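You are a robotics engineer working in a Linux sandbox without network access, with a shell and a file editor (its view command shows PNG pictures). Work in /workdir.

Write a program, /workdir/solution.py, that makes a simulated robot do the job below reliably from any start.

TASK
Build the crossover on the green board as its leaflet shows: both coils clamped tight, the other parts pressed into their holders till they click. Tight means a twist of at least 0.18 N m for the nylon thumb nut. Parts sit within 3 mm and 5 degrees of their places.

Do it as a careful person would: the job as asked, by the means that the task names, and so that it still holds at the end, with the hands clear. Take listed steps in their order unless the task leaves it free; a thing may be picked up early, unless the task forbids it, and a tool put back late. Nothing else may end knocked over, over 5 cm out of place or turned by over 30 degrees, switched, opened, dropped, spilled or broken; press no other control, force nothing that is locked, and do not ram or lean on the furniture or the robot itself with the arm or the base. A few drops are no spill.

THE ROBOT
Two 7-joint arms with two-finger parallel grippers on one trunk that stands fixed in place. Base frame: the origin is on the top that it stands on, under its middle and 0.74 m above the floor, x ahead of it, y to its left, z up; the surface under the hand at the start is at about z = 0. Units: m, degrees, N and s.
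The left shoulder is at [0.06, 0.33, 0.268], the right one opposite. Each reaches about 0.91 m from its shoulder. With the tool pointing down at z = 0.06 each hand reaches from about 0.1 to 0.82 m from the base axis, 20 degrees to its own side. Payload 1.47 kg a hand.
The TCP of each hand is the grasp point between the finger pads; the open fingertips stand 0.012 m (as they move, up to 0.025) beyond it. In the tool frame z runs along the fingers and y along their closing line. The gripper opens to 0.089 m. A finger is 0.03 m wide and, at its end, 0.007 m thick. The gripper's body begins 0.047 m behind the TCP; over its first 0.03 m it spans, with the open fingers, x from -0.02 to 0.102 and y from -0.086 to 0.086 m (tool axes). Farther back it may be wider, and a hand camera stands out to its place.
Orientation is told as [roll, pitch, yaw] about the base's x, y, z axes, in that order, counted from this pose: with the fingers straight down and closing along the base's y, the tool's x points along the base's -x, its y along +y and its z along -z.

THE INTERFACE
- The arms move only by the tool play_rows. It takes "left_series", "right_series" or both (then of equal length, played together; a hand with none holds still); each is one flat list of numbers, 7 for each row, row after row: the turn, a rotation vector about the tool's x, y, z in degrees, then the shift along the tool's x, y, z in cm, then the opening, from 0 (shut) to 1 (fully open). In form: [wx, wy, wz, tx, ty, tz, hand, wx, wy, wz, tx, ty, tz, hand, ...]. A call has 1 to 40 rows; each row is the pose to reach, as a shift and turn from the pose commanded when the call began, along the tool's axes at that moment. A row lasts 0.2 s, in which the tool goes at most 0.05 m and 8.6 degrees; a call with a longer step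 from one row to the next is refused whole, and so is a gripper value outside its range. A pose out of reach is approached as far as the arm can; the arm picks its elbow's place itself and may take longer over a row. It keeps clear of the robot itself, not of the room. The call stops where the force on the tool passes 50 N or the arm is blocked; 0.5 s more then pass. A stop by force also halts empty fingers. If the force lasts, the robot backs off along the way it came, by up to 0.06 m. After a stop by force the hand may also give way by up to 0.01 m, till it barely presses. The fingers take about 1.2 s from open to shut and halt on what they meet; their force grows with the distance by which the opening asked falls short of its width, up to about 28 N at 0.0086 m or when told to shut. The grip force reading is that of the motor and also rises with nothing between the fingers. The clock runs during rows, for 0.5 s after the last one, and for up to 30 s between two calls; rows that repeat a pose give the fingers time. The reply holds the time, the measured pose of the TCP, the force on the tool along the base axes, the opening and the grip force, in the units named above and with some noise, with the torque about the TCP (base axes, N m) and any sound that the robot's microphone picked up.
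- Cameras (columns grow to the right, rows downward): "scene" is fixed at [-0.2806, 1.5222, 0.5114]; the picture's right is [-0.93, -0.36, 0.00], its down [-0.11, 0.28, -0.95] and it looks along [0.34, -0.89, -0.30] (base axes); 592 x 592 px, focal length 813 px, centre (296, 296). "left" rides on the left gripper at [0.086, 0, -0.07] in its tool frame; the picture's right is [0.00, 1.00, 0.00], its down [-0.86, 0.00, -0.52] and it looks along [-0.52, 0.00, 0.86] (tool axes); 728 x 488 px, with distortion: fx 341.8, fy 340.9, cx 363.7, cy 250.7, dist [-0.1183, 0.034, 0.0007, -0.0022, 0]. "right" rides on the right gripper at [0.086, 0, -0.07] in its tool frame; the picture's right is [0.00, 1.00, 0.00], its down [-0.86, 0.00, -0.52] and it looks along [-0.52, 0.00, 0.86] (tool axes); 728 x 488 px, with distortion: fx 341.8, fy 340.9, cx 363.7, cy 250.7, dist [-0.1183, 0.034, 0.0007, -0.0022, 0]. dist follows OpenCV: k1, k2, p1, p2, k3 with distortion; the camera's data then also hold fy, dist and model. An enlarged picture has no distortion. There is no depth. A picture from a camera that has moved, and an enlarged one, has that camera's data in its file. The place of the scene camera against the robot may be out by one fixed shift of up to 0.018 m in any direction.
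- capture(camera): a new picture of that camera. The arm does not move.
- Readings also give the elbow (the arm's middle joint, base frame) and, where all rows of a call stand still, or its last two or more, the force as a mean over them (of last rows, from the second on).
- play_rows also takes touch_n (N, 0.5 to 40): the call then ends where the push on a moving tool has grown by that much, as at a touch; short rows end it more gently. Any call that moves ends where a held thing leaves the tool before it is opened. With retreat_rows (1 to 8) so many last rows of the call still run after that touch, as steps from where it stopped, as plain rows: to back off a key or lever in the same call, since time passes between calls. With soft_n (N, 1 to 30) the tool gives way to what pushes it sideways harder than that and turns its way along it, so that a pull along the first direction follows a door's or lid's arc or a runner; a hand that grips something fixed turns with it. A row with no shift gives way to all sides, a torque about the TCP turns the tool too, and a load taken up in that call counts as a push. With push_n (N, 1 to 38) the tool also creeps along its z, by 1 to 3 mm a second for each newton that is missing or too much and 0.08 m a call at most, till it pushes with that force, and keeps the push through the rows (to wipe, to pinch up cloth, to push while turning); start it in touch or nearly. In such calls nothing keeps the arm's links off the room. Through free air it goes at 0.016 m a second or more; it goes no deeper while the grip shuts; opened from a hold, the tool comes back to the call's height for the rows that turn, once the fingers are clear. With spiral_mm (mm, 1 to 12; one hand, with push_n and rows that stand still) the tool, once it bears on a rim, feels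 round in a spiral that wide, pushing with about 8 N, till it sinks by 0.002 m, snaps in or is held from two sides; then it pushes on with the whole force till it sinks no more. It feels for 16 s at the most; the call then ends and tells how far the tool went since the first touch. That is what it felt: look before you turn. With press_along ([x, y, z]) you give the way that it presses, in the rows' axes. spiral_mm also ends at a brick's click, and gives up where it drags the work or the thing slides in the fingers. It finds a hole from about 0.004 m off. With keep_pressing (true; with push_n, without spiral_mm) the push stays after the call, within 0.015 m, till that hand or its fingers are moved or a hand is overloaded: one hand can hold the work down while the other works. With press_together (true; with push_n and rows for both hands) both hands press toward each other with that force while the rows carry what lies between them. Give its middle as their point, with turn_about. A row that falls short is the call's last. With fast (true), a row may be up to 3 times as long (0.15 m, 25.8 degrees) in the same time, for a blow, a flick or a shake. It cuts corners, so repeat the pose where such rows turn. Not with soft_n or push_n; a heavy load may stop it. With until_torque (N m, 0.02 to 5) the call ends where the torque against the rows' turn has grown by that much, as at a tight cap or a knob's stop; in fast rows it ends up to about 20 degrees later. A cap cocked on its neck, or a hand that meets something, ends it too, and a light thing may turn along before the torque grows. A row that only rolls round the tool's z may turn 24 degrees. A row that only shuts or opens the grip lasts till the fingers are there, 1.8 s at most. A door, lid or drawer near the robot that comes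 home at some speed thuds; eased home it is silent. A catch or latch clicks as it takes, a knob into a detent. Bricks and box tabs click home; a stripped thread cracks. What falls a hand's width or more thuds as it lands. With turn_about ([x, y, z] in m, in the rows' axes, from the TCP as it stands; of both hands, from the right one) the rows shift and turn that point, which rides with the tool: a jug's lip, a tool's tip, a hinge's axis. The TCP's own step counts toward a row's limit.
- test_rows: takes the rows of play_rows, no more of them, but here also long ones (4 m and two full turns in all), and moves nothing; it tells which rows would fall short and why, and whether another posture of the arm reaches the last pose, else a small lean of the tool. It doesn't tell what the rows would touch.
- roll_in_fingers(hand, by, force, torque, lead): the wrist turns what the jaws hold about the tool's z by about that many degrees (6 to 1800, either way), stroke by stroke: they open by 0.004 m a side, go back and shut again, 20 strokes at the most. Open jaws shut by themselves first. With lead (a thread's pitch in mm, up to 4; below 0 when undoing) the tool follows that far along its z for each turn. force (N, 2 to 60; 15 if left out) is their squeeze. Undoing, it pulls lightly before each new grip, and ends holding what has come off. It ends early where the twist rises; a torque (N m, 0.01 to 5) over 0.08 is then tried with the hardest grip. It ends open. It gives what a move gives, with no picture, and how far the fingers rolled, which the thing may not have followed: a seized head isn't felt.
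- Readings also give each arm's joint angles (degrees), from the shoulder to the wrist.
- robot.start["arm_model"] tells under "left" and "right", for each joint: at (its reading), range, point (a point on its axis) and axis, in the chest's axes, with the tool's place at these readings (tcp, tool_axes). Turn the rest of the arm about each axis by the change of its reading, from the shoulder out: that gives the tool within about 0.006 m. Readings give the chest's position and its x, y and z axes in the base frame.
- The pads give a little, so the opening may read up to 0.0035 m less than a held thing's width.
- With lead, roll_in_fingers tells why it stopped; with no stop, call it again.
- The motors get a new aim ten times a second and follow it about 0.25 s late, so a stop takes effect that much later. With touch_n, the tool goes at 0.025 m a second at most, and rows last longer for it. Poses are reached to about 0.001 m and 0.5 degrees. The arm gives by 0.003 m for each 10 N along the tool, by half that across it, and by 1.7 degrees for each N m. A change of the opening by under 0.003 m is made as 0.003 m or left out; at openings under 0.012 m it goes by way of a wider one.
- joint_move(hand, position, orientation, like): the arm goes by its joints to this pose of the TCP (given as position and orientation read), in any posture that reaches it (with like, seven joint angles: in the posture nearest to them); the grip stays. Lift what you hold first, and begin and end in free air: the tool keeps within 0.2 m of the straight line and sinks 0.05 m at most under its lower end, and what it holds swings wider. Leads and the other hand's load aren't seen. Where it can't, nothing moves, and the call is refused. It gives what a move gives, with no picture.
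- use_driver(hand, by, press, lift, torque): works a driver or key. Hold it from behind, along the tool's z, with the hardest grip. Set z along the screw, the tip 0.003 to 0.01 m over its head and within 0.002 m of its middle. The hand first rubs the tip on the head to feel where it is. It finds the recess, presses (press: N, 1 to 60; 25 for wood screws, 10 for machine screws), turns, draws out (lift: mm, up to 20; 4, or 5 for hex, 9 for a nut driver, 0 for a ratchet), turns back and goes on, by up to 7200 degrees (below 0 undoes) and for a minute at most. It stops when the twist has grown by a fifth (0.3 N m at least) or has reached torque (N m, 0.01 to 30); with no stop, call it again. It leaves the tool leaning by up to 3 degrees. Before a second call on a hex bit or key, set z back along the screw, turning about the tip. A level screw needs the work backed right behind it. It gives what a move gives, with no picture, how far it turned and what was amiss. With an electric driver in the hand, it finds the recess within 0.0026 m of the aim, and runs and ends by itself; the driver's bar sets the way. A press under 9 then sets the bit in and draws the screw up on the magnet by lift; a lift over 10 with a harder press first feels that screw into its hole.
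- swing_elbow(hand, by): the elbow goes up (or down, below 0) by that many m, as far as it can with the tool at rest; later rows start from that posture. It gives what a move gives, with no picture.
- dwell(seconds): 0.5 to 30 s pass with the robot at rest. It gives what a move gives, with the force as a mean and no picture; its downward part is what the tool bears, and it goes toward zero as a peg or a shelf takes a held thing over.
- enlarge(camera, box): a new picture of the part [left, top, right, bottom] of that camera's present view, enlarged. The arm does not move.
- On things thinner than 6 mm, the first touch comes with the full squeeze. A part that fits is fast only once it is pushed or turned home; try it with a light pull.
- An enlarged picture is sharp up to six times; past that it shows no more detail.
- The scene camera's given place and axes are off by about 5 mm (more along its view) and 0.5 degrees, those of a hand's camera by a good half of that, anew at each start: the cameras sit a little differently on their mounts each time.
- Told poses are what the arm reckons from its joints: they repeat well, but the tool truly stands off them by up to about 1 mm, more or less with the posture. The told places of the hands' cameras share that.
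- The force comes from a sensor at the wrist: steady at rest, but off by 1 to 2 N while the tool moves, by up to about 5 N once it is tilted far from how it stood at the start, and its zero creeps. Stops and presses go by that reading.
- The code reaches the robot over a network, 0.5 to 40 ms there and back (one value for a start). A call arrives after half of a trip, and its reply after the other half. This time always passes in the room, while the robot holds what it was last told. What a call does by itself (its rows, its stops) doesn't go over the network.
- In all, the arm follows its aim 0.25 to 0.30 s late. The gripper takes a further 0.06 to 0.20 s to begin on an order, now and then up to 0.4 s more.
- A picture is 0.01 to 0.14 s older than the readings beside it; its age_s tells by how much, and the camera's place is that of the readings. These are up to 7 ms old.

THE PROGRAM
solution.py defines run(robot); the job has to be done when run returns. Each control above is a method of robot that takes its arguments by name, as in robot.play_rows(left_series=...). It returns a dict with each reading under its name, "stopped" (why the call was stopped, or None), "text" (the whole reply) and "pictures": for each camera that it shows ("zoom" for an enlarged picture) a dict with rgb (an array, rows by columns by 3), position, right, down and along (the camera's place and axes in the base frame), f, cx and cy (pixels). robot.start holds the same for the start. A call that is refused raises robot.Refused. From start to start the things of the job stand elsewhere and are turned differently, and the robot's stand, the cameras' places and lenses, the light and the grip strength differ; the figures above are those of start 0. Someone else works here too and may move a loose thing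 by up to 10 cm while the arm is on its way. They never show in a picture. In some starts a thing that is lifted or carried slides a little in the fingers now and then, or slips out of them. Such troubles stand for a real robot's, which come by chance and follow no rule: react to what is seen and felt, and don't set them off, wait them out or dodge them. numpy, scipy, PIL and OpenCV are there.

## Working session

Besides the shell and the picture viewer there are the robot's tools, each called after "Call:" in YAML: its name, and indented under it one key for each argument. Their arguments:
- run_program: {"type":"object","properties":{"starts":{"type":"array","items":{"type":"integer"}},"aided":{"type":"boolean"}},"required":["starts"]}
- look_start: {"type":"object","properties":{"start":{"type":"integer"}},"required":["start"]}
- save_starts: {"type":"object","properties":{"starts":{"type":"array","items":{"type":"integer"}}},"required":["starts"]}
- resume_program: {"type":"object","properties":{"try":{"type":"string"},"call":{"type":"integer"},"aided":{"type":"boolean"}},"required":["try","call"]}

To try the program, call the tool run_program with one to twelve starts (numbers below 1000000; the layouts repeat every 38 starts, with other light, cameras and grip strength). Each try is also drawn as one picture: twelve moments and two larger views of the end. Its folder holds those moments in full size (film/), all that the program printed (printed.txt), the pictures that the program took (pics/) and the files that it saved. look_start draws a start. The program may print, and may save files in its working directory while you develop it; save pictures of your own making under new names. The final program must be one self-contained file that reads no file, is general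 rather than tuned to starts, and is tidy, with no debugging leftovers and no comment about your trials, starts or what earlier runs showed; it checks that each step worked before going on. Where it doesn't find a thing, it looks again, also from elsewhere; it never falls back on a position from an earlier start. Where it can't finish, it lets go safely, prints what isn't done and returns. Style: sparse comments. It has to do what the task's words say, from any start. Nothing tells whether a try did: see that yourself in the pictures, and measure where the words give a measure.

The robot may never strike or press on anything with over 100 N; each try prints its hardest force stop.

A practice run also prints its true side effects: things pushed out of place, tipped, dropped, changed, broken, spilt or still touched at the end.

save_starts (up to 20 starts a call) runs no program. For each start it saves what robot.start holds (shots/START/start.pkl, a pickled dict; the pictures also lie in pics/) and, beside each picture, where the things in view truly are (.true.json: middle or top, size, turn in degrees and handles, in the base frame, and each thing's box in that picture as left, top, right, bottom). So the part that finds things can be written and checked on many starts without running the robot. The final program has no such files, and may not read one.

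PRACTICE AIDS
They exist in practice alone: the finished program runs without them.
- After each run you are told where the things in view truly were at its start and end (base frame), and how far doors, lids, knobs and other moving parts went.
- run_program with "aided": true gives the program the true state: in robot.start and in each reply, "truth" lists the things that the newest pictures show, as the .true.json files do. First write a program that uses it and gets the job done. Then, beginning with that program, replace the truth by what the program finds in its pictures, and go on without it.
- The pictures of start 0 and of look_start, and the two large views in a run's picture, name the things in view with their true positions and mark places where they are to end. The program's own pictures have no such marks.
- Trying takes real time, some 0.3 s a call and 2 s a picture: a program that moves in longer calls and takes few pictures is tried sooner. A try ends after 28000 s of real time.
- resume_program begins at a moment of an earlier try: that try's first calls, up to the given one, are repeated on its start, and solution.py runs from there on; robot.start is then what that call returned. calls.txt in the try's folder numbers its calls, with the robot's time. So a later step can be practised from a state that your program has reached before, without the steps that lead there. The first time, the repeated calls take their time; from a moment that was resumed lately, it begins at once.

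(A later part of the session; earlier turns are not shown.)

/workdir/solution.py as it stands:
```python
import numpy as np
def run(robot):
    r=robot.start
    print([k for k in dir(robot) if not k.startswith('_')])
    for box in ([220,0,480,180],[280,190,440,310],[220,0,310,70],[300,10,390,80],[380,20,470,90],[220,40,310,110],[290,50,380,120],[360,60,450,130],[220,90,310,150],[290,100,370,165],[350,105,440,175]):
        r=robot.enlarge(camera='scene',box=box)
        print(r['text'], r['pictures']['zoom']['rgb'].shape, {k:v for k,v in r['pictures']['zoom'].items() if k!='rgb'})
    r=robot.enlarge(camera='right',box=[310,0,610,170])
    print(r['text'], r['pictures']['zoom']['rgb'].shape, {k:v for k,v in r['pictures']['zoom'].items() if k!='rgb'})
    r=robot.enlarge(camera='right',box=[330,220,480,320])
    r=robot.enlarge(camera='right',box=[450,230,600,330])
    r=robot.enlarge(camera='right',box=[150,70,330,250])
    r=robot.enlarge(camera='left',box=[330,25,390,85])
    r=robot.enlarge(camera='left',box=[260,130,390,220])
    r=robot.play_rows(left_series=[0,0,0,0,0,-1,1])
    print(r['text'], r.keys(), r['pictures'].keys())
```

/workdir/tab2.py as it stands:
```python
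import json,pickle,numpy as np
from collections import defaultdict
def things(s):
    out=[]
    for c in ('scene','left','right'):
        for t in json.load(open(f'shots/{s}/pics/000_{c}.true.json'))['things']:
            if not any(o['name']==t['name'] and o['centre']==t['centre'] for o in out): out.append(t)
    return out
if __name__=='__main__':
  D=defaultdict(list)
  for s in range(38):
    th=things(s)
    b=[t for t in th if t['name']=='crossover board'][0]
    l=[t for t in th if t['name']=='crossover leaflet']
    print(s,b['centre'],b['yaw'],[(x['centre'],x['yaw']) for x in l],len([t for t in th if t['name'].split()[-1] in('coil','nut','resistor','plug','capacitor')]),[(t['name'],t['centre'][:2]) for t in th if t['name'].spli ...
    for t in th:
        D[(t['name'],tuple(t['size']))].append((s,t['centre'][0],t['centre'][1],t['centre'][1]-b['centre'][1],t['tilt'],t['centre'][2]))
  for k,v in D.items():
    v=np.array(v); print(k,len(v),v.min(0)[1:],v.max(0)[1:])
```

```bash
cd /workdir; ls runs/004_start1 runs/004_start1/pics runs/004_start1/film; head -c 1500 runs/004_start1/printed.txt; cat runs/004_start1/calls.txt; sed -i "s/b=\[t for t in th if t\['name'\]=='crossover board'\]\[0\]/b=([t for t in th if t['name']=='crossover board']+[{'centre':[0,np.nan],'yaw':0}])[0]/" tab2.py; sed -i 's/v.min(0)/np.nanmin(v,0)/; s/v.max(0)/np.nanmax(v,0)/' tab2.py; python3 tab2.py; python3 -c "
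import pkgutil; print([m.name for m in pkgutil.iter_modules() if 'site-packages' in str(m.module_finder) or 'dist-packages' in str(m.module_finder)])"; which gcc g++ cc
```

```text
runs/004_start1:
calls.txt
film
film.png
pics
printed.txt
solution.py

runs/004_start1/film:
00_0s.png
01_0s.png
02_0s.png
03_0s.png
04_0s.png
05_0s.png
06_1s.png
07_1s.png
08_1s.png
09_1s.png
10_1s.png
11_1s.png

runs/004_start1/pics:
000_left.json
000_left.png
000_right.json
000_right.png
000_scene.json
000_scene.png
001_zoom.json
001_zoom.png
002_zoom.json
002_zoom.png
003_zoom.json
003_zoom.png
004_zoom.json
004_zoom.png
005_zoom.json
005_zoom.png
006_zoom.json
006_zoom.png
007_zoom.json
007_zoom.png
008_zoom.json
008_zoom.png
009_zoom.json
009_zoom.png
010_zoom.json
010_zoom.png
011_zoom.json
011_zoom.png
012_zoom.json
012_zoom.png
013_zoom.json
013_zoom.png
014_zoom.json
014_zoom.png
015_zoom.json
015_zoom.png
016_zoom.json
016_zoom.png
017_zoom.json
017_zoom.png
['Refused', 'start']
2.28 times; it has an f, cx and cy of its own (592, 592, 3) {'position': array([0.0062, 0.0602, 1.0585]), 'right': array([ 0.1305, -0.9914,  0.    ]), 'down': array([-0.9752, -0.1284, -0.1803]), 'along': array([ 0.1788,  0.0235, -0.9836]), 'f': 1217.4, 'cx': 173.0, 'cy': 674.0, 'age_s': 0.103}
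3.70 times; it has an f, cx and cy of its own (592, 592, 3) {'position': array([0.0062, 0.0602, 1.0585]), 'right': array([ 0.1305, -0.9914,  0.    ]), 'down': array([-0.9752, -0.1284, -0.1803]), 'along': array([ 0.1788,  0.0235, -0.9836]), 'f': 1978.3, 'cx': 59.2, 'cy': 466.2, 'age_s': 0.076}
6.58 times; it has an f, cx and cy of its own (592, 592, 3) {'position': array([0.0062, 0.0602, 1.0585]), 'right': array([ 0.1305, -0.9914,  0.    ]), 'down': array([-0.9752, -0.1284, -0.1803]), 'along': array([ 0.1788,  0.0235, -0.9836]), 'f': 3517.0, 'cx': 499.9, 'cy': 1947.0, 'age_s': 0.106}
6.58 times; it has an f, cx and cy of its own (592, 592, 3) {'position': array([0.0062, 0.0602, 1.0585]), 'right': array([ 0.1305, -0.9914,  0.    ]), 'down': array([-0.9752, -0.1284, -0.1803]), 'along': array([ 0.1788,  0.0235, -0.9836]), 'f': 3517.0, 'cx': -26.3, 'cy': 1947.0, 'age_s': 0.079}
6.58 times; it has an f, cx and cy of its own (592, 592, 3) {'position': array([0.0062, 0.0602, 1.0585]), 'right': array([ 0.1305, -0.9914,  0.    ]), 'down': array([-0.9752, -0.1284, -0.1803]), 'along': array([ 0.1788,  0.0235, -0.9836]), 'f': 3517.0, 'cx': -552.5, 'cy': 1881.2, 'age_s': 0.053}
61 0.1 s enlarge
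2 0.1 s enlarge
3 0.2 s enlarge
4 0.2 s enlarge
5 0.2 s enlarge
6 0.3 s enlarge
7 0.3 s enlarge
8 0.3 s enlarge
9 0.4 s enlarge
10 0.4 s enlarge
11 0.5 s enlarge
12 0.5 s enlarge
13 0.5 s enlarge
14 0.6 s enlarge
15 0.6 s enlarge
16 0.6 s enlarge
17 0.6 s enlarge
18 1.4 s play_rows
0 [0.25, 0.22, 0.035] -90.0 [([0.536, 0.193, 0.133], -88.0)] 12 [('diaphragm', [0.105, 0.98]), ('felt pad', [0.335, -0.19])]
1 [0.3, -0.03, 0.035] -90.0 [([0.601, 0.062, 0.133], -98.0)] 12 [('felt pad', [0.385, -0.44])]
2 [0.3, -0.13, 0.035] -90.0 [([0.621, -0.194, 0.133], -88.0)] 11 []
3 [0.3, -0.23, 0.035] -90.0 [([0.598, -0.262, 0.133], -96.0)] 12 [('felt pad', [0.385, -0.64])]
4 [0.3, -0.03, 0.035] -90.0 [([0.583, 0.065, 0.133], -99.0)] 12 [('felt pad', [0.385, -0.44]), ('window brace', [0.291, -0.485])]
5 [0.3, -0.13, 0.035] -90.0 [([0.587, -0.261, 0.133], -88.0)] 12 []
6 [0.3, -0.03, 0.035] -90.0 [([0.615, -0.119, 0.133], -94.0)] 11 [('felt pad', [0.385, -0.44])]
7 [0.3, -0.18, 0.035] -90.0 [([0.605, -0.122, 0.133], -89.0)] 12 [('felt pad', [0.385, -0.59])]
8 [0.3, -0.13, 0.035] -90.0 [([0.597, -0.179, 0.133], -89.0)] 12 [('felt pad', [0.385, -0.54])]
9 [0.3, 0.37, 0.035] -90.0 [] 11 [('felt pad', [0.385, -0.04]), ('felt pad', [0.465, -0.095]), ('window brace', [0.291, -0.085]), ('felt pad', [0.38, -0.135])]
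10 [0.3, -0.03, 0.035] -90.0 [([0.588, -0.116, 0.133], -87.0)] 12 [('felt pad', [0.385, -0.44]), ('window brace', [0.291, -0.485])]
11 [0, nan] 0 [([0.498, -0.064, 0.133], -93.0)] 10 [('felt pad', [0.365, -0.545]), ('felt pad', [0.285, -0.49]), ('felt pad', [0.28, -0.585]), ('window brace', [0.191, -0.535]), ('brace rack', [0.165, -0.535])]
12 [0, nan] 0 [([0.6, -0.01, 0.133], -92.0)] 11 [('felt pad', [0.385, -0.54]), ('felt pad', [0.465, -0.595]), ('window brace', [0.291, -0.585]), ('felt pad', [0.38, -0.635])]
13 [0.3, -0.13, 0.035] -90.0 [([0.597, -0.175, 0.133], -97.0)] 12 []
14 [0.3, -0.13, 0.035] -90.0 [([0.594, -0.074, 0.133], -84.0)] 12 [('felt pad', [0.385, -0.54]), ('felt pad', [0.465, -0.595])]
15 [0.3, -0.03, 0.035] -90.0 [([0.599, -0.013, 0.133], -86.0)] 12 [('felt pad', [0.385, -0.44]), ('window brace', [0.291, -0.485])]
16 [0.3, 0.02, 0.035] -90.0 [([0.585, 0.084, 0.133], -84.0)] 12 [('driver cover', [0.29, 0.775])]
17 [0.3, -0.08, 0.035] -90.0 [([0.596, -0.021, 0.133], -81.0)] 12 []
18 [0.3, -0.08, 0.035] -90.0 [([0.614, -0.101, 0.133], -87.0)] 12 []
19 [0.3, 0.07, 0.035] -90.0 [([0.604, 0.037, 0.133], -96.0)] 12 []
20 [0.3, 0.07, 0.035] -90.0 [([0.598, 0.059, 0.133], -85.0)] 11 [('driver cover', [0.29, 0.825])]
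21 [0.3, -0.08, 0.035] -90.0 [([0.601, 0.031, 0.133], -91.0)] 11 [('driver cover', [0.29, 0.675])]
22 [0.3, -0.18, 0.035] -90.0 [([0.617, -0.164, 0.133], -89.0)] 12 []
23 [0.3, -0.13, 0.035] -90.0 [([0.598, -0.207, 0.133], -93.0)] 11 []
24 [0.3, 0.17, 0.035] -90.0 [([0.607, 0.115, 0.133], -94.0)] 12 []
25 [0.3, -0.13, 0.035] -90.0 [([0.615, -0.09, 0.133], -86.0)] 12 [('felt pad', [0.385, -0.54]), ('felt pad', [0.465, -0.595])]
26 [0.3, -0.13, 0.035] -90.0 [([0.59, -0.154, 0.133], -90.0)] 12 [('felt pad', [0.385, -0.54]), ('felt pad', [0.465, -0.595])]
27 [0.3, -0.13, 0.035] -90.0 [([0.589, -0.103, 0.133], -87.0)] 12 []
28 [0, nan] 0 [] 12 [('window brace', [0.239, -0.685]), ('window brace', [0.291, -0.685]), ('brace rack', [0.265, -0.685]), ('felt pad', [0.38, -0.735])]
29 [0.3, -0.03, 0.035] -90.0 [([0.623, 0.017, 0.133], -91.0)] 12 [('felt pad', [0.385, -0.44]), ('window brace', [0.291, -0.485])]
30 [0.25, -0.18, 0.035] -90.0 [([0.534, -0.186, 0.133], -82.0)] 11 [('felt pad', [0.335, -0.59]), ('felt pad', [0.415, -0.645])]
31 [0, nan] 0 [([0.624, 0.243, 0.133], -91.0)] 11 [('felt pad', [0.385, -0.14]), ('felt pad', [0.465, -0.195]), ('window brace', [0.291, -0.185]), ('felt pad', [0.38, -0.235])]
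32 [0.3, -0.03, 0.035] -90.0 [([0.603, -0.031, 0.133], -94.0)] 12 []
33 [0.3, -0.08, 0.035] -90.0 [([0.601, -0.042, 0.133], -93.0)] 12 [('felt pad', [0.385, -0.49]), ('window brace', [0.291, -0.535])]
34 [0.3, -0.08, 0.035] -90.0 [([0.602, -0.118, 0.133], -93.0)] 11 []
35 [0.3, 0.27, 0.035] -90.0 [([0.597, 0.266, 0.133], -95.0)] 12 [('felt pad', [0.385, -0.14]), ('window brace', [0.291, -0.185])]
36 [0.3, -0.23, 0.035] -90.0 [([0.614, -0.231, 0.133], -92.0)] 10 [('felt pad', [0.385, -0.64]), ('window brace', [0.291, -0.685]), ('window brace', [0.239, -0.685]), ('felt pad', [0.465, -0.695])]
37 [0, nan] 0 [] 12 [('felt pad', [0.465, -0.445]), ('felt pad', [0.385, -0.39]), ('felt pad', [0.38, -0.485]), ('window brace', [0.291, -0.435])]
('large coil', (0.058, 0.058, 0.028)) 38 [ 0.023 -0.088 -0.046  0.     0.014] [0.551 0.599 0.418 0.    0.014]
('small coil', (0.044, 0.044, 0.02)) 36 [ 0.114 -0.469 -0.341  0.     0.01 ] [ 0.446  0.186 -0.011  0.     0.01 ]
('nylon thumb nut', (0.026, 0.026, 0.016)) 74 [ 0.009 -0.518 -0.356  0.     0.008] [0.549 0.637 0.394 0.    0.008]
('ceramic resistor', (0.06, 0.014, 0.019)) 38 [ 9.0e-02 -4.5e-02  8.5e-02  9.0e+01  7.0e-03] [5.22e-01 6.78e-01 4.35e-01 9.00e+01 7.00e-03]
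('ceramic resistor', (0.046, 0.012, 0.018)) 37 [ 1.60e-02 -5.29e-01 -3.49e-01  9.00e+01  6.00e-03] [5.55e-01 1.74e-01 1.00e-03 9.00e+01 6.00e-03]
('terminal plug', (0.026, 0.014, 0.022)) 74 [ 2.80e-02 -4.53e-01 -3.67e-01  9.00e+01  7.00e-03] [5.03e-01 5.63e-01 4.12e-01 9.00e+01 7.00e-03]
('film capacitor', (0.042, 0.022, 0.032)) 34 [-3.90e-02 -4.90e-01 -3.44e-01  9.00e+01  1.10e-02] [4.78e-01 3.01e-01 2.70e-02 9.00e+01 1.10e-02]
('film capacitor', (0.032, 0.016, 0.026)) 36 [ 4.20e-02 -3.01e-01 -1.71e-01  9.00e+01  8.00e-03] [4.93e-01 8.09e-01 4.39e-01 9.00e+01 8.00e-03]
('round capacitor', (0.03, 0.03, 0.046)) 38 [ 2.70e-02 -5.06e-01 -3.36e-01  9.00e+01  1.50e-02] [5.30e-01 2.13e-01 9.50e-02 9.00e+01 1.50e-02]
('round capacitor', (0.022, 0.022, 0.036)) 37 [-2.40e-02 -3.69e-01  9.00e-03  9.00e+01  1.10e-02] [5.16e-01 4.77e-01 3.89e-01 9.00e+01 1.10e-02]
('crossover leaflet', (0.42, 0.193, 0.265)) 35 [ 0.498 -0.262 -0.131  0.     0.133] [0.624 0.266 0.111 0.    0.133]
('crossover board', (0.25, 0.16, 0.046)) 33 [ 0.25  -0.23   0.     0.     0.035] [0.3   0.37  0.    0.    0.035]
('diaphragm', (0.058, 0.058, 0.018)) 1 [0.105 0.98  0.76  0.    0.009] [0.105 0.98  0.76  0.    0.009]
('felt pad', (0.054, 0.054, 0.02)) 38 [ 0.28  -0.735 -0.505  0.     0.01 ] [ 0.465 -0.04  -0.41   0.     0.01 ]
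('window brace', (0.103, 0.009, 0.076)) 15 [ 0.191 -0.685 -0.455  0.     0.047] [ 0.291 -0.085 -0.455  0.     0.047]
('brace rack', (0.13, 0.1, 0.027)) 2 [ 0.165 -0.685    nan  0.     0.014] [ 0.265 -0.535    nan  0.     0.014]
('driver cover', (0.112, 0.112, 0.044)) 3 [0.29  0.675 0.755 0.    0.022] [0.29  0.825 0.755 0.    0.022]
['OpenGL', 'PIL', 'absl', 'etils', 'fsspec', 'glfw', 'importlib_resources', 'mujoco', 'numpy', 'scipy', 'typing_extensions', 'zipp']/workdir/tab2.py:19: RuntimeWarning: All-NaN slice encountered
  v=np.array(v); print(k,len(v),np.nanmin(v,0)[1:],np.nanmax(v,0)[1:])
which: no gcc in (/usr/local/sbin:/usr/local/bin:/usr/sbin:/usr/bin:/sbin:/bin)
which: no g++ in (/usr/local/sbin:/usr/local/bin:/usr/sbin:/usr/bin:/sbin:/bin)
which: no cc in (/usr/local/sbin:/usr/local/bin:/usr/sbin:/usr/bin:/sbin:/bin)
```

View /workdir/runs/004_start1/film.png

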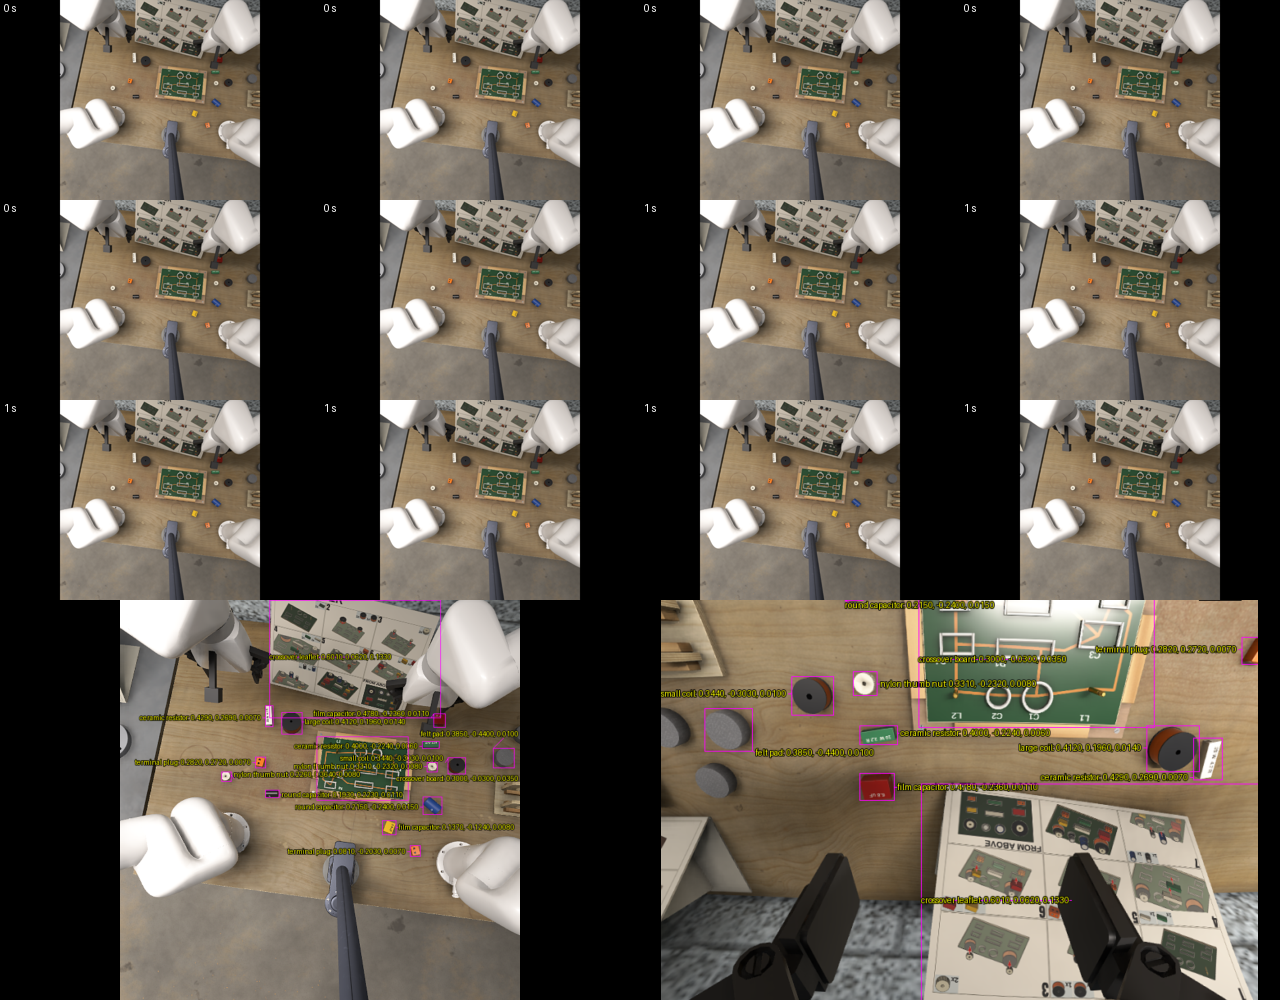

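```bash
cd /workdir; cat > mk.py <<'E'
import sys,cv2,numpy as np
def mont(files,out,cols=3,h=None):
    ims=[cv2.imread(f) for f in files]
    H=max(i.shape[0] for i in ims);W=max(i.shape[1] for i in ims)
    L=[]
    for f,i in zip(files,ims):
        c=np.zeros((H,W,3),np.uint8);c[:i.shape[0],:i.shape[1]]=i
        cv2.putText(c,f.split('/')[-1][:-4],(4,16),0,.55,(0,0,255),2)
        L.append(c)
    while len(L)%cols: L.append(L[0]*0)
    m=np.vstack([np.hstack(L[i:i+cols]) for i in range(0,len(L),cols)])
    if m.shape[1]>2000: m=cv2.resize(m,None,fx=2000/m.shape[1],fy=2000/m.shape[1],interpolation=cv2.INTER_AREA)
    cv2.imwrite(out,m)
if __name__=='__main__':
    mont(sys.argv[3:],sys.argv[1],int(sys.argv[2]))
E
P=runs/004_start1/pics; python3 mk.py view/a.jpg 3 $P/00[3-9]_zoom.png $P/01[01]_zoom.png; python3 mk.py view/b.jpg 3 $P/01[2-7]_zoom.png
```

```text
(no output)
```

View /workdir/view/a.jpg

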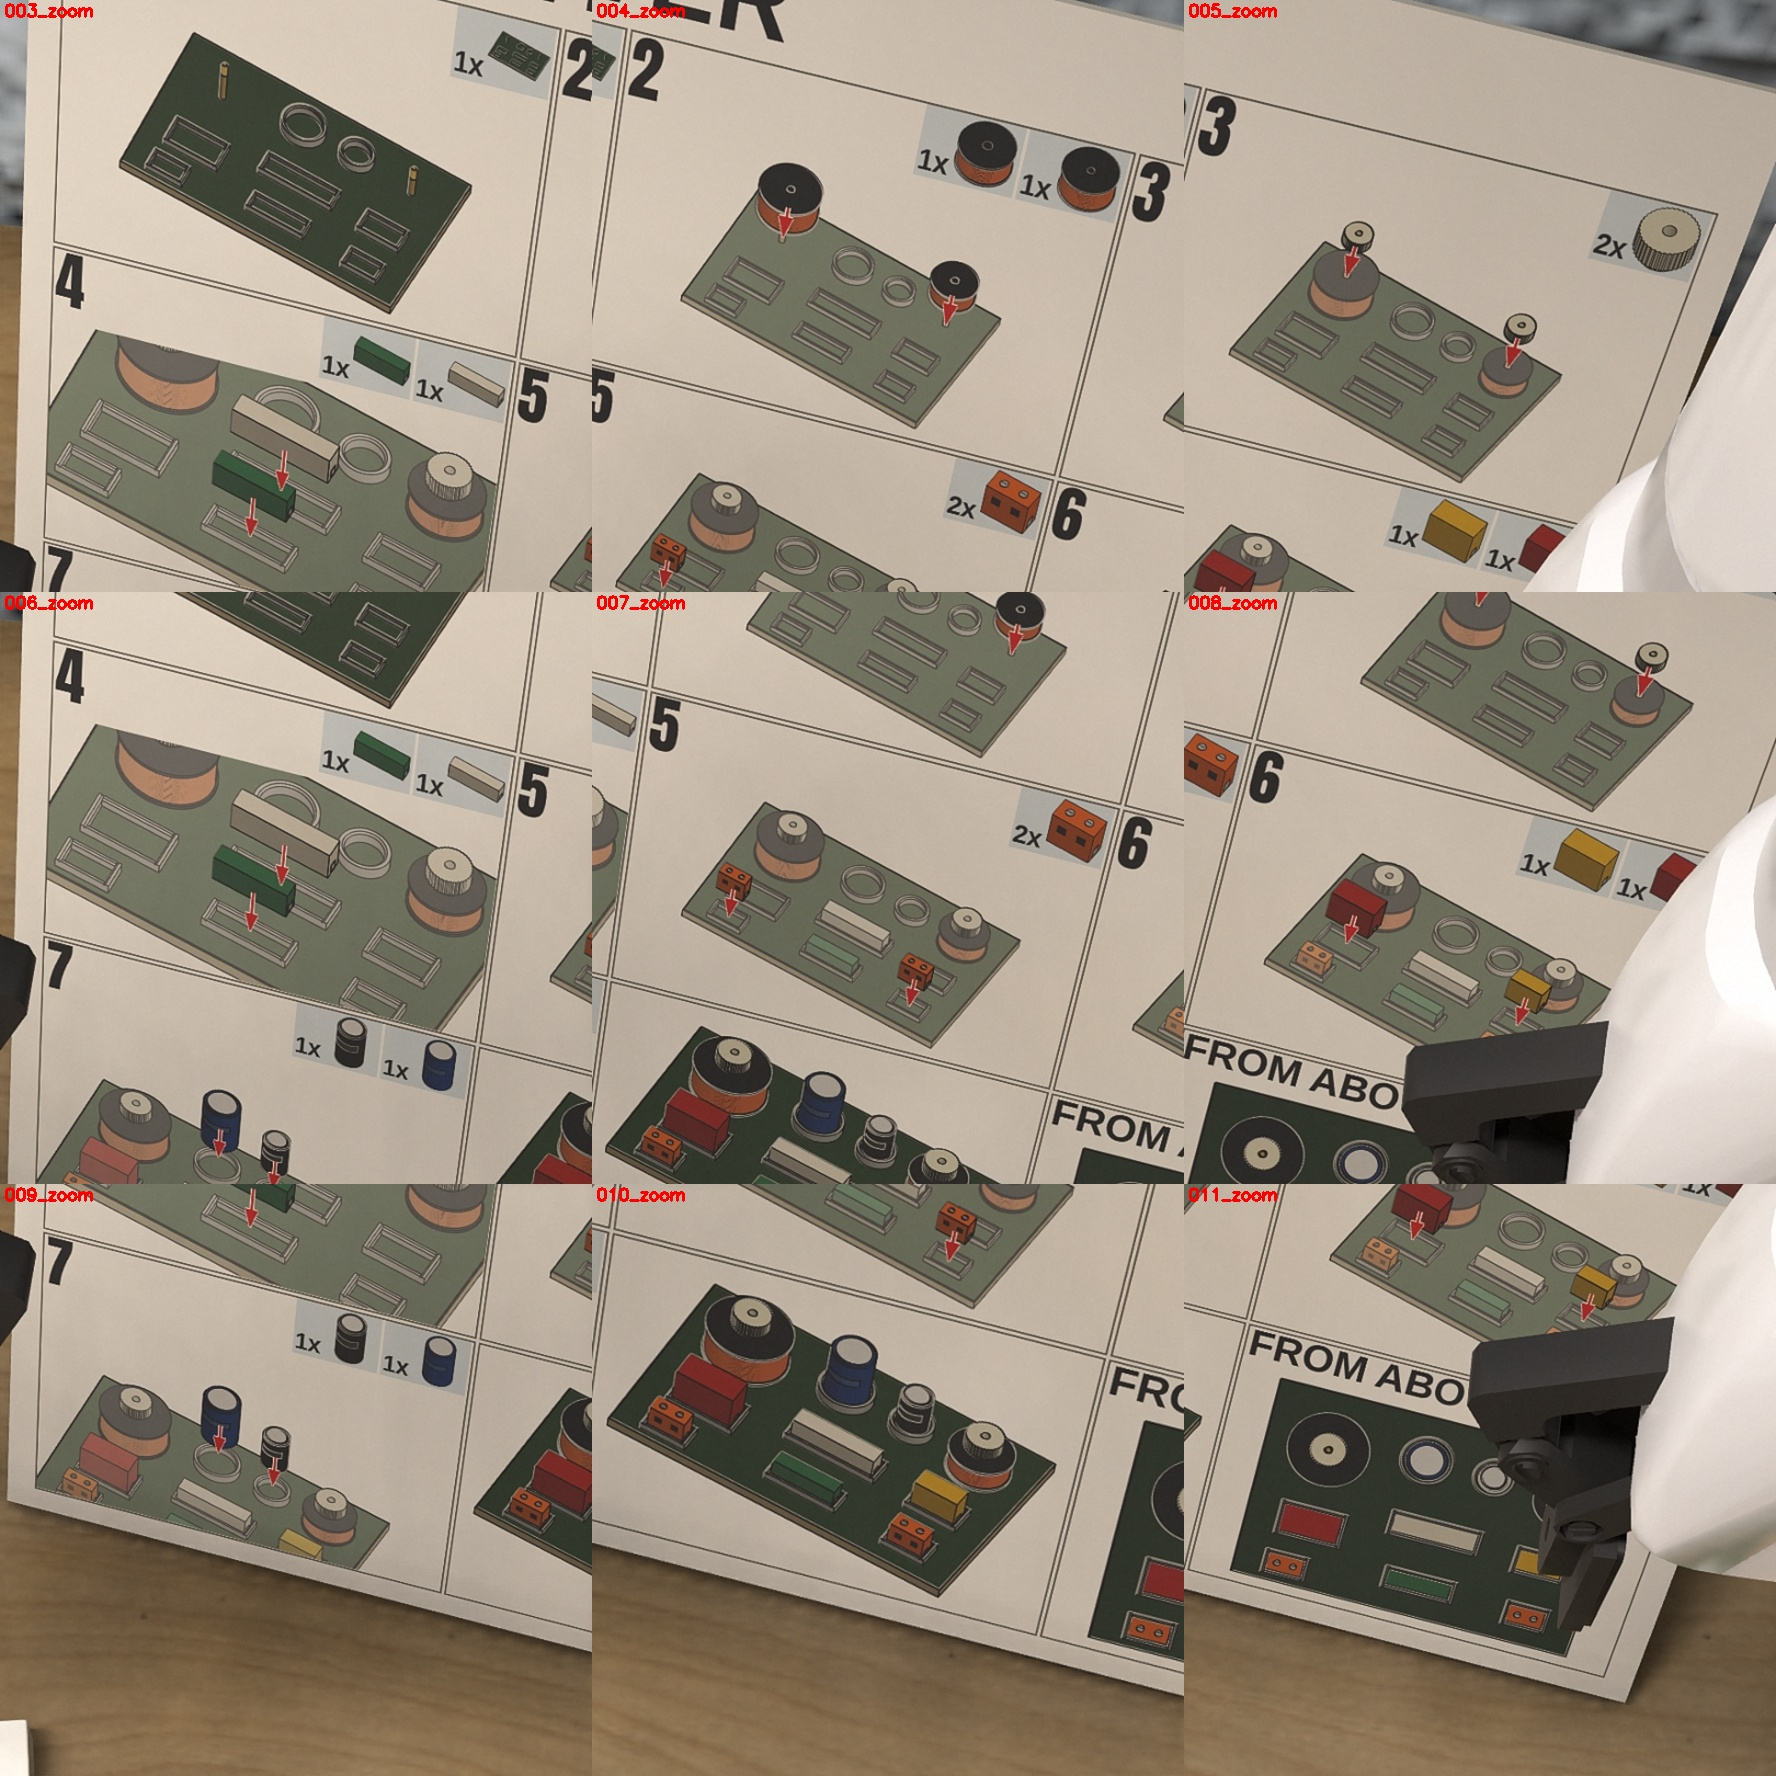

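View /workdir/view/b.jpg

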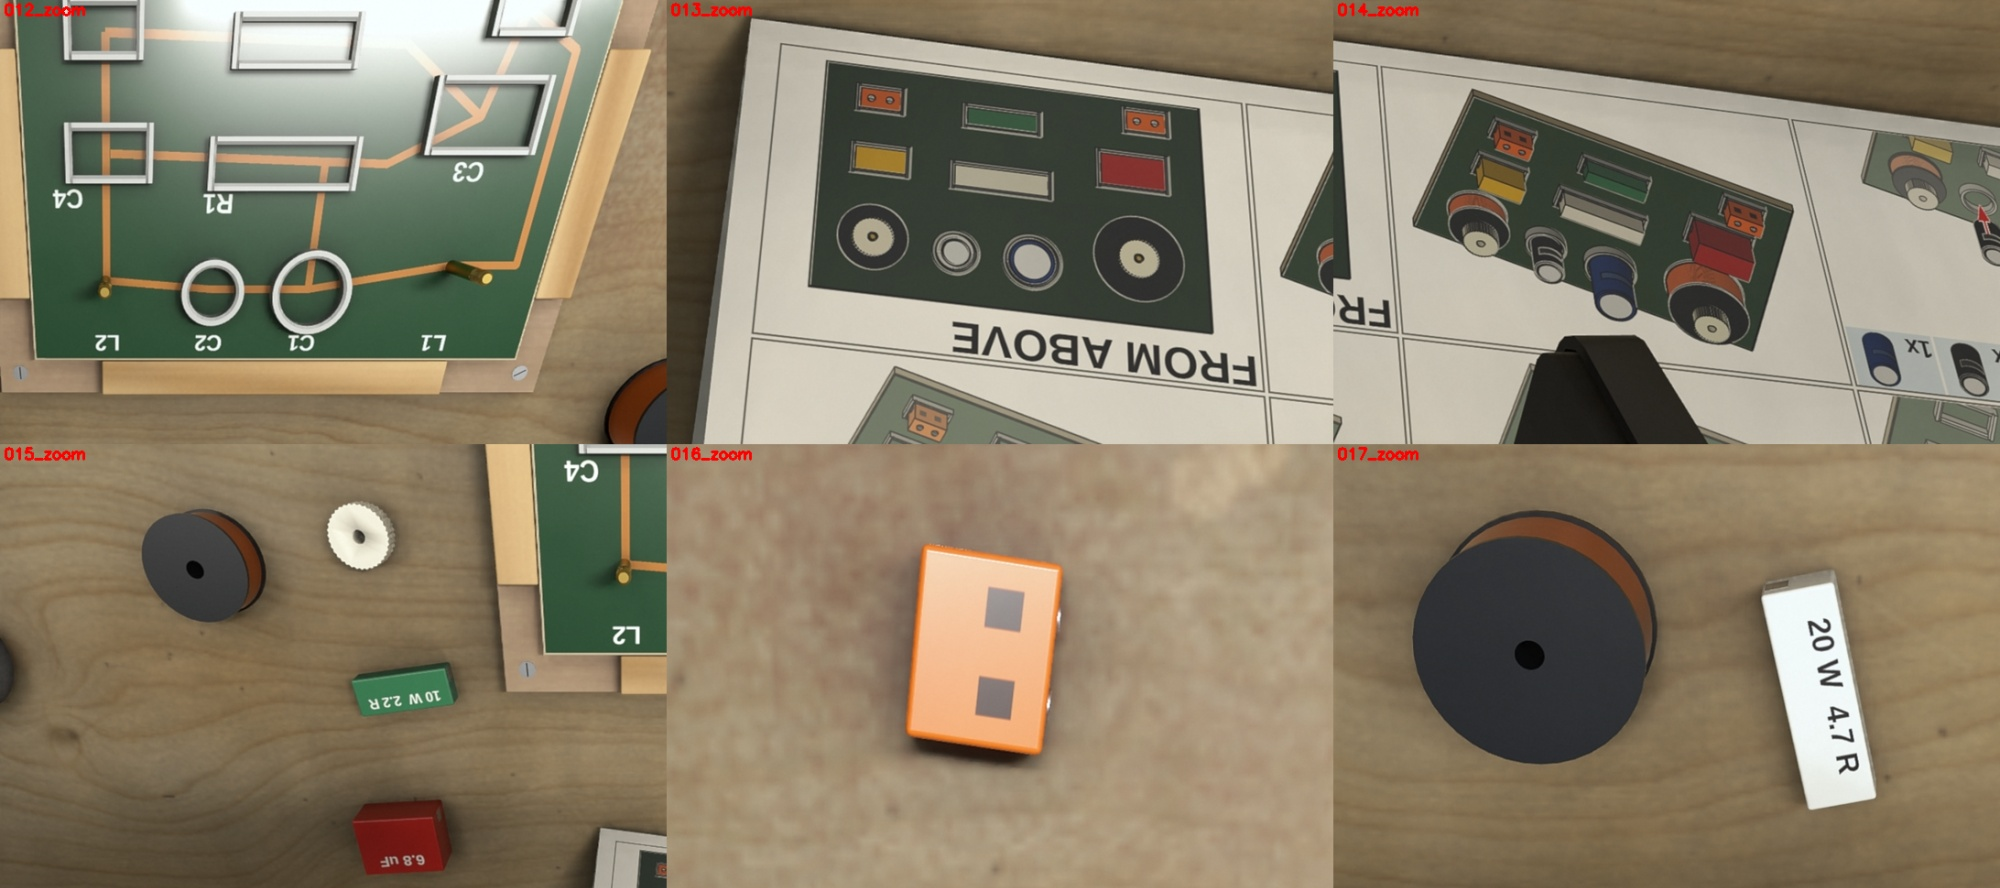

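```bash
cd /workdir; mkdir -p dev; cat > dev/base0.py <<'E'
import time, pickle, json
import numpy as np, cv2
from scipy.spatial.transform import Rotation as Rot
np.set_printoptions(precision=4, suppress=True, linewidth=160)
R0=np.diag([-1.,1,-1])
def rv(v): return Rot.from_rotvec(np.radians(v)).as_matrix()
def pose(R=None,p=(0,0,0)):
    T=np.eye(4)
    if R is not None: T[:3,:3]=R
    T[:3,3]=p; return T
def down(p,yaw=0,tilt=0):
    return pose(rv([0,0,yaw])@R0@rv([0,tilt,0]),p)
class B:
    def __init__(s,robot):
        s.robot=robot; s.r=robot.start; s.g={h:s.r[h+'_grip_width']/.089 for h in('left','right')}; s.log=[]
        s.g={h:min(1,v) for h,v in s.g.items()}
    def T(s,h):
        return pose(Rot.from_euler('xyz',s.r[h+'_orientation'],degrees=True).as_matrix()@R0,s.r[h+'_position'])
    def rows(s,h,T,g=None,step=.04,turn=8,hold=0):
        D=np.linalg.inv(s.T(h))@T
        w=np.degrees(Rot.from_matrix(D[:3,:3]).as_rotvec()); t=D[:3,3]
        n=int(max(1,np.ceil(np.linalg.norm(t)/step),np.ceil(np.linalg.norm(w)/turn)))
        if g is not None: s.g[h]=g
        out=[]
        for k in list(range(1,n+1))+[n]*hold: out+=[*(w*k/n),*(t*100*k/n),s.g[h]]
        return [float(x) for x in out]
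    def go(s,h,T,g=None,step=.04,turn=8,hold=0,v=False,**kw):
        rows=s.rows(h,T,g,step,turn,hold)
        t0=time.time()
        r=s.robot.play_rows(**{h+'_series':rows},**kw); s.r=r
        E=np.linalg.inv(T)@s.T(h)
        print(h,'go',T[:3,3],'err',(s.T(h)[:3,3]-T[:3,3])*1000,'%.2f'%np.degrees(Rot.from_matrix(E[:3,:3]).magnitude()),'F',r[h+'_contact_force'],'w',r[h+'_grip_width'],r[h+'_grip_force'],'q',r[h+'_joint angles'],r['stopped'],'t',r['t'],'real %.1f'%(time.time()-t0))
        s.extra(r)
        return r
    def extra(s,r):
        for l in r['text'].split('\n'):
            if not l.startswith(('t:','left_','right_','chest','left joints allow','right joints allow')): print('    >',l)
    def call(s,name,**kw):
        t0=time.time(); r=getattr(s.robot,name)(**kw); s.r=r
        h=kw.get('hand','left')
        print(name,kw,r[h+'_position'],r[h+'_orientation'],'F',r[h+'_contact_force'],r[h+'_moment'],'w',r[h+'_grip_width'],'q',r[h+'_joint angles'],r['stopped'],'t',r['t'],'real %.1f'%(time.time()-t0)); s.extra(r)
        return r
    def grip(s,h,w,hold=0):
        s.g[h]=min(1,w/.089)
        r=s.robot.play_rows(**{h+'_series':[0,0,0,0,0,0,s.g[h]]*(1+hold)}); s.r=r
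        print(h,'grip',w,'->',r[h+'_grip_width'],r[h+'_grip_force'],r[h+'_position'],'F',r[h+'_contact_force'],r['stopped'],r['t']); s.extra(r)
        return r
    def pic(s,h,box=None):
        t0=time.time()
        r=s.robot.capture(camera=h) if box is None else s.robot.enlarge(camera=h,box=box)
        p=list(r['pictures'].values())[0]
        s.log.append(dict(p,cam=h,box=box,T=None if h=='scene' else s.T(h),truth=r.get('truth'),w=None if h=='scene' else s.r[h+'_grip_width']))
        print('pic',len(s.log),h,box,'real %.1f'%(time.time()-t0))
        return r
    def save(s): pickle.dump(s.log,open('log.pkl','wb'))
E
cat > dev/e1.py <<'E'
def run(robot):
    b=B(robot)
    h='right'
    b.go('left',down([.3,.4,.3]))
    for yaw,z,dx in ((0,.25,0),(-90,.2,0),(-180,.2,0),(-270,.2,0)):
        b.go(h,down([.3,-.03,z],yaw+0.01,0)) if yaw==0 else b.go(h,down([.3,-.03,z],yaw))
        b.pic(h); b.pic(h,[164,20,564,290])
    b.go(h,down([.3,-.03,.2],-180))
    b.go(h,down([.3,-.03,.2],-90))
    b.go(h,down([.3,-.03,.2],0))
    for p in ([.29,-.12,.1],[.29,-.03,.1],[.29,.06,.1],[.36,.06,.1],[.36,-.03,.1],[.36,-.12,.1]):
        b.go(h,down(p)); b.pic(h,[214,60,514,260])
    b.go(h,down([.25,-.15,.2]))
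    b.go(h,down([.15,-.02,.2]))
    b.save()
    h='left'
    b.go(h,down([.36,.4,.1],90))
    for w in (.089,.07,.05,.03,.015,0):
        b.grip(h,w,3)
        b.go(h,down([.36,.42,.04],90))
        b.pic(h)
        b.go(h,down([.36,.42,.0],90),step=.002,touch_n=3)
        b.call('dwell',hand=h,seconds=.5) if 0 else None
        b.go(h,down([.36,.42,.05],90))
    b.save()
E
cat dev/base0.py dev/e1.py > solution.py
```

```text
(no output)
```

Call:
run_program:
  starts: [1]
  aided: true

```text
start 1: the program ran to its end; ended at 73 s after 61 calls; force stops 0; side effects: none; picture: runs/005_start1/film.png
truly, at the start (base frame, m): large coil middle [0.412, 0.196, 0.014], turned 63.0 degrees; small coil middle [0.344, -0.303, 0.01], turned 62.0 degrees; nylon thumb nut middle [0.331, -0.232, 0.008], turned 147.0 degrees; nylon thumb nut middle [0.226, 0.364, 0.008], turned -178.0 degrees; ceramic resistor middle [0.429, 0.269, 0.007], turned -169.0 degrees; ceramic resistor middle [0.4, -0.224, 0.006], turned 98.0 degrees; terminal plug middle [0.081, -0.203, 0.007], turned -161.0 degrees; terminal plug middle [0.282, 0.272, 0.007], turned 172.0 degrees; film capacitor middle [0.478, -0.236, 0.011], turned 93.0 degrees; film capacitor middle [0.137, -0.124, 0.008], turned -15.0 degrees; round capacitor middle [0.215, -0.24, 0.015], turned -35.0 degrees; round capacitor middle [0.193, 0.223, 0.011], turned 7.0 degrees; crossover board middle [0.3, -0.03, 0.035], turned -90.0 degrees; crossover leaflet middle [0.601, 0.062, 0.133], turned -98.0 degrees; felt pad middle [0.385, -0.44, 0.01], turned 90.0 degrees
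truly, at the end (base frame, m): large coil middle [0.412, 0.196, 0.014], turned 63.0 degrees; small coil middle [0.344, -0.303, 0.01], turned 62.0 degrees; nylon thumb nut middle [0.331, -0.232, 0.008], turned 147.0 degrees; nylon thumb nut middle [0.226, 0.364, 0.008], turned -178.0 degrees; ceramic resistor middle [0.429, 0.269, 0.007], turned -169.0 degrees; ceramic resistor middle [0.4, -0.224, 0.006], turned 98.0 degrees; terminal plug middle [0.081, -0.203, 0.007], turned -161.0 degrees; terminal plug middle [0.282, 0.272, 0.007], turned 172.0 degrees; film capacitor middle [0.478, -0.236, 0.011], turned 93.0 degrees; film capacitor middle [0.137, -0.124, 0.008], turned -15.0 degrees; round capacitor middle [0.215, -0.24, 0.015], turned -35.0 degrees; round capacitor middle [0.193, 0.223, 0.011], turned 7.0 degrees; crossover board middle [0.3, -0.03, 0.035], turned -90.0 degrees; crossover leaflet middle [0.601, 0.062, 0.133], turned -98.0 degrees
.0 q [31.5, -8.8, -51.4, 160.5, -16.1, 26.1, -95.2] None t 57.8 real 0.3
pic 18 left None real 0.8
left go [0.36 0.42 0.  ] err [ 0.6  0.1 25.1] 0.17 F [-0.1, 0.0, 0.9] w 0.03 0.0 q [35.0, -3.6, -53.5, 160.8, -8.0, 21.6, -101.0] stopped in row 10 (left hand): the force on the tool changed by as much as was asked; the commanded pose now lies on the row's line, as far along as the tool got t 60.5 real 1.2
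    > stopped in row 10 (left hand): the force on the tool changed by as much as was asked; the commanded pose now lies on the row's line, as far along as the tool got
left go [0.36 0.42 0.05] err [-0.9  0.   0.3] 0.14 F [0.1, 0.3, 0.1] w 0.03 0.2 q [29.7, -12.1, -50.3, 160.3, -19.7, 28.9, -92.7] None t 61.2 real 0.6
left grip 0.015 -> 0.0148 0.0 [0.3591, 0.42, 0.0503] F [0.0, 0.2, -0.2] None 63.0
left go [0.36 0.42 0.04] err [ 0.   0.1 -0.7] 0.17 F [0.0, 0.0, 0.0] w 0.0148 0.0 q [32.1, -8.6, -52.1, 160.4, -15.9, 25.8, -95.4] None t 63.7 real 0.4
pic 19 left None real 0.8
left go [0.36 0.42 0.  ] err [ 0.6 -0.1 25.6] 0.17 F [-0.4, 0.1, 0.8] w 0.0148 0.0 q [35.5, -3.7, -54.0, 160.7, -8.3, 21.7, -100.8] stopped in row 9 (left hand): the force on the tool changed by as much as was asked; the commanded pose now lies on the row's line, as far along as the tool got t 66.2 real 1.2
    > stopped in row 9 (left hand): the force on the tool changed by as much as was asked; the commanded pose now lies on the row's line, as far along as the tool got
left go [0.36 0.42 0.05] err [-0.4  0.3 -0.9] 0.57 F [0.1, 0.1, -0.1] w 0.0148 0.1 q [30.4, -11.8, -51.2, 160.3, -18.5, 28.5, -93.4] None t 67.0 real 0.5
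left grip 0 -> 0.0 22.9 [0.3598, 0.4202, 0.0499] F [0.3, 0.0, -0.1] None 68.7
left go [0.36 0.42 0.04] err [-0.1  0.  -0.3] 0.17 F [0.1, -0.1, -0.2] w 0.0 22.7 q [32.1, -8.8, -52.2, 160.5, -16.3, 25.9, -95.1] None t 69.5 real 0.4
pic 20 left None real 0.7
left go [0.36 0.42 0.  ] err [ 0.7 -0.1 24.5] 0.14 F [-0.1, 0.3, 0.2] w 0.0 22.2 q [35.8, -3.5, -54.2, 160.8, -7.9, 21.3, -101.1] stopped in row 10 (left hand): the force on the tool changed by as much as was asked; the commanded pose now lies on the row's line, as far along as the tool got t 72.0 real 1.0
    > stopped in row 10 (left hand): the force on the tool changed by as much as was asked; the commanded pose now lies on the row's line, as far along as the tool got
left go [0.36 0.42 0.05] err [-0.5 -0.3 -0.1] 0.17 F [0.1, 0.3, -0.1] w 0.0 22.7 q [30.3, -12.2, -51.0, 160.3, -20.0, 28.7, -92.5] None t 72.8 real 0.5
```

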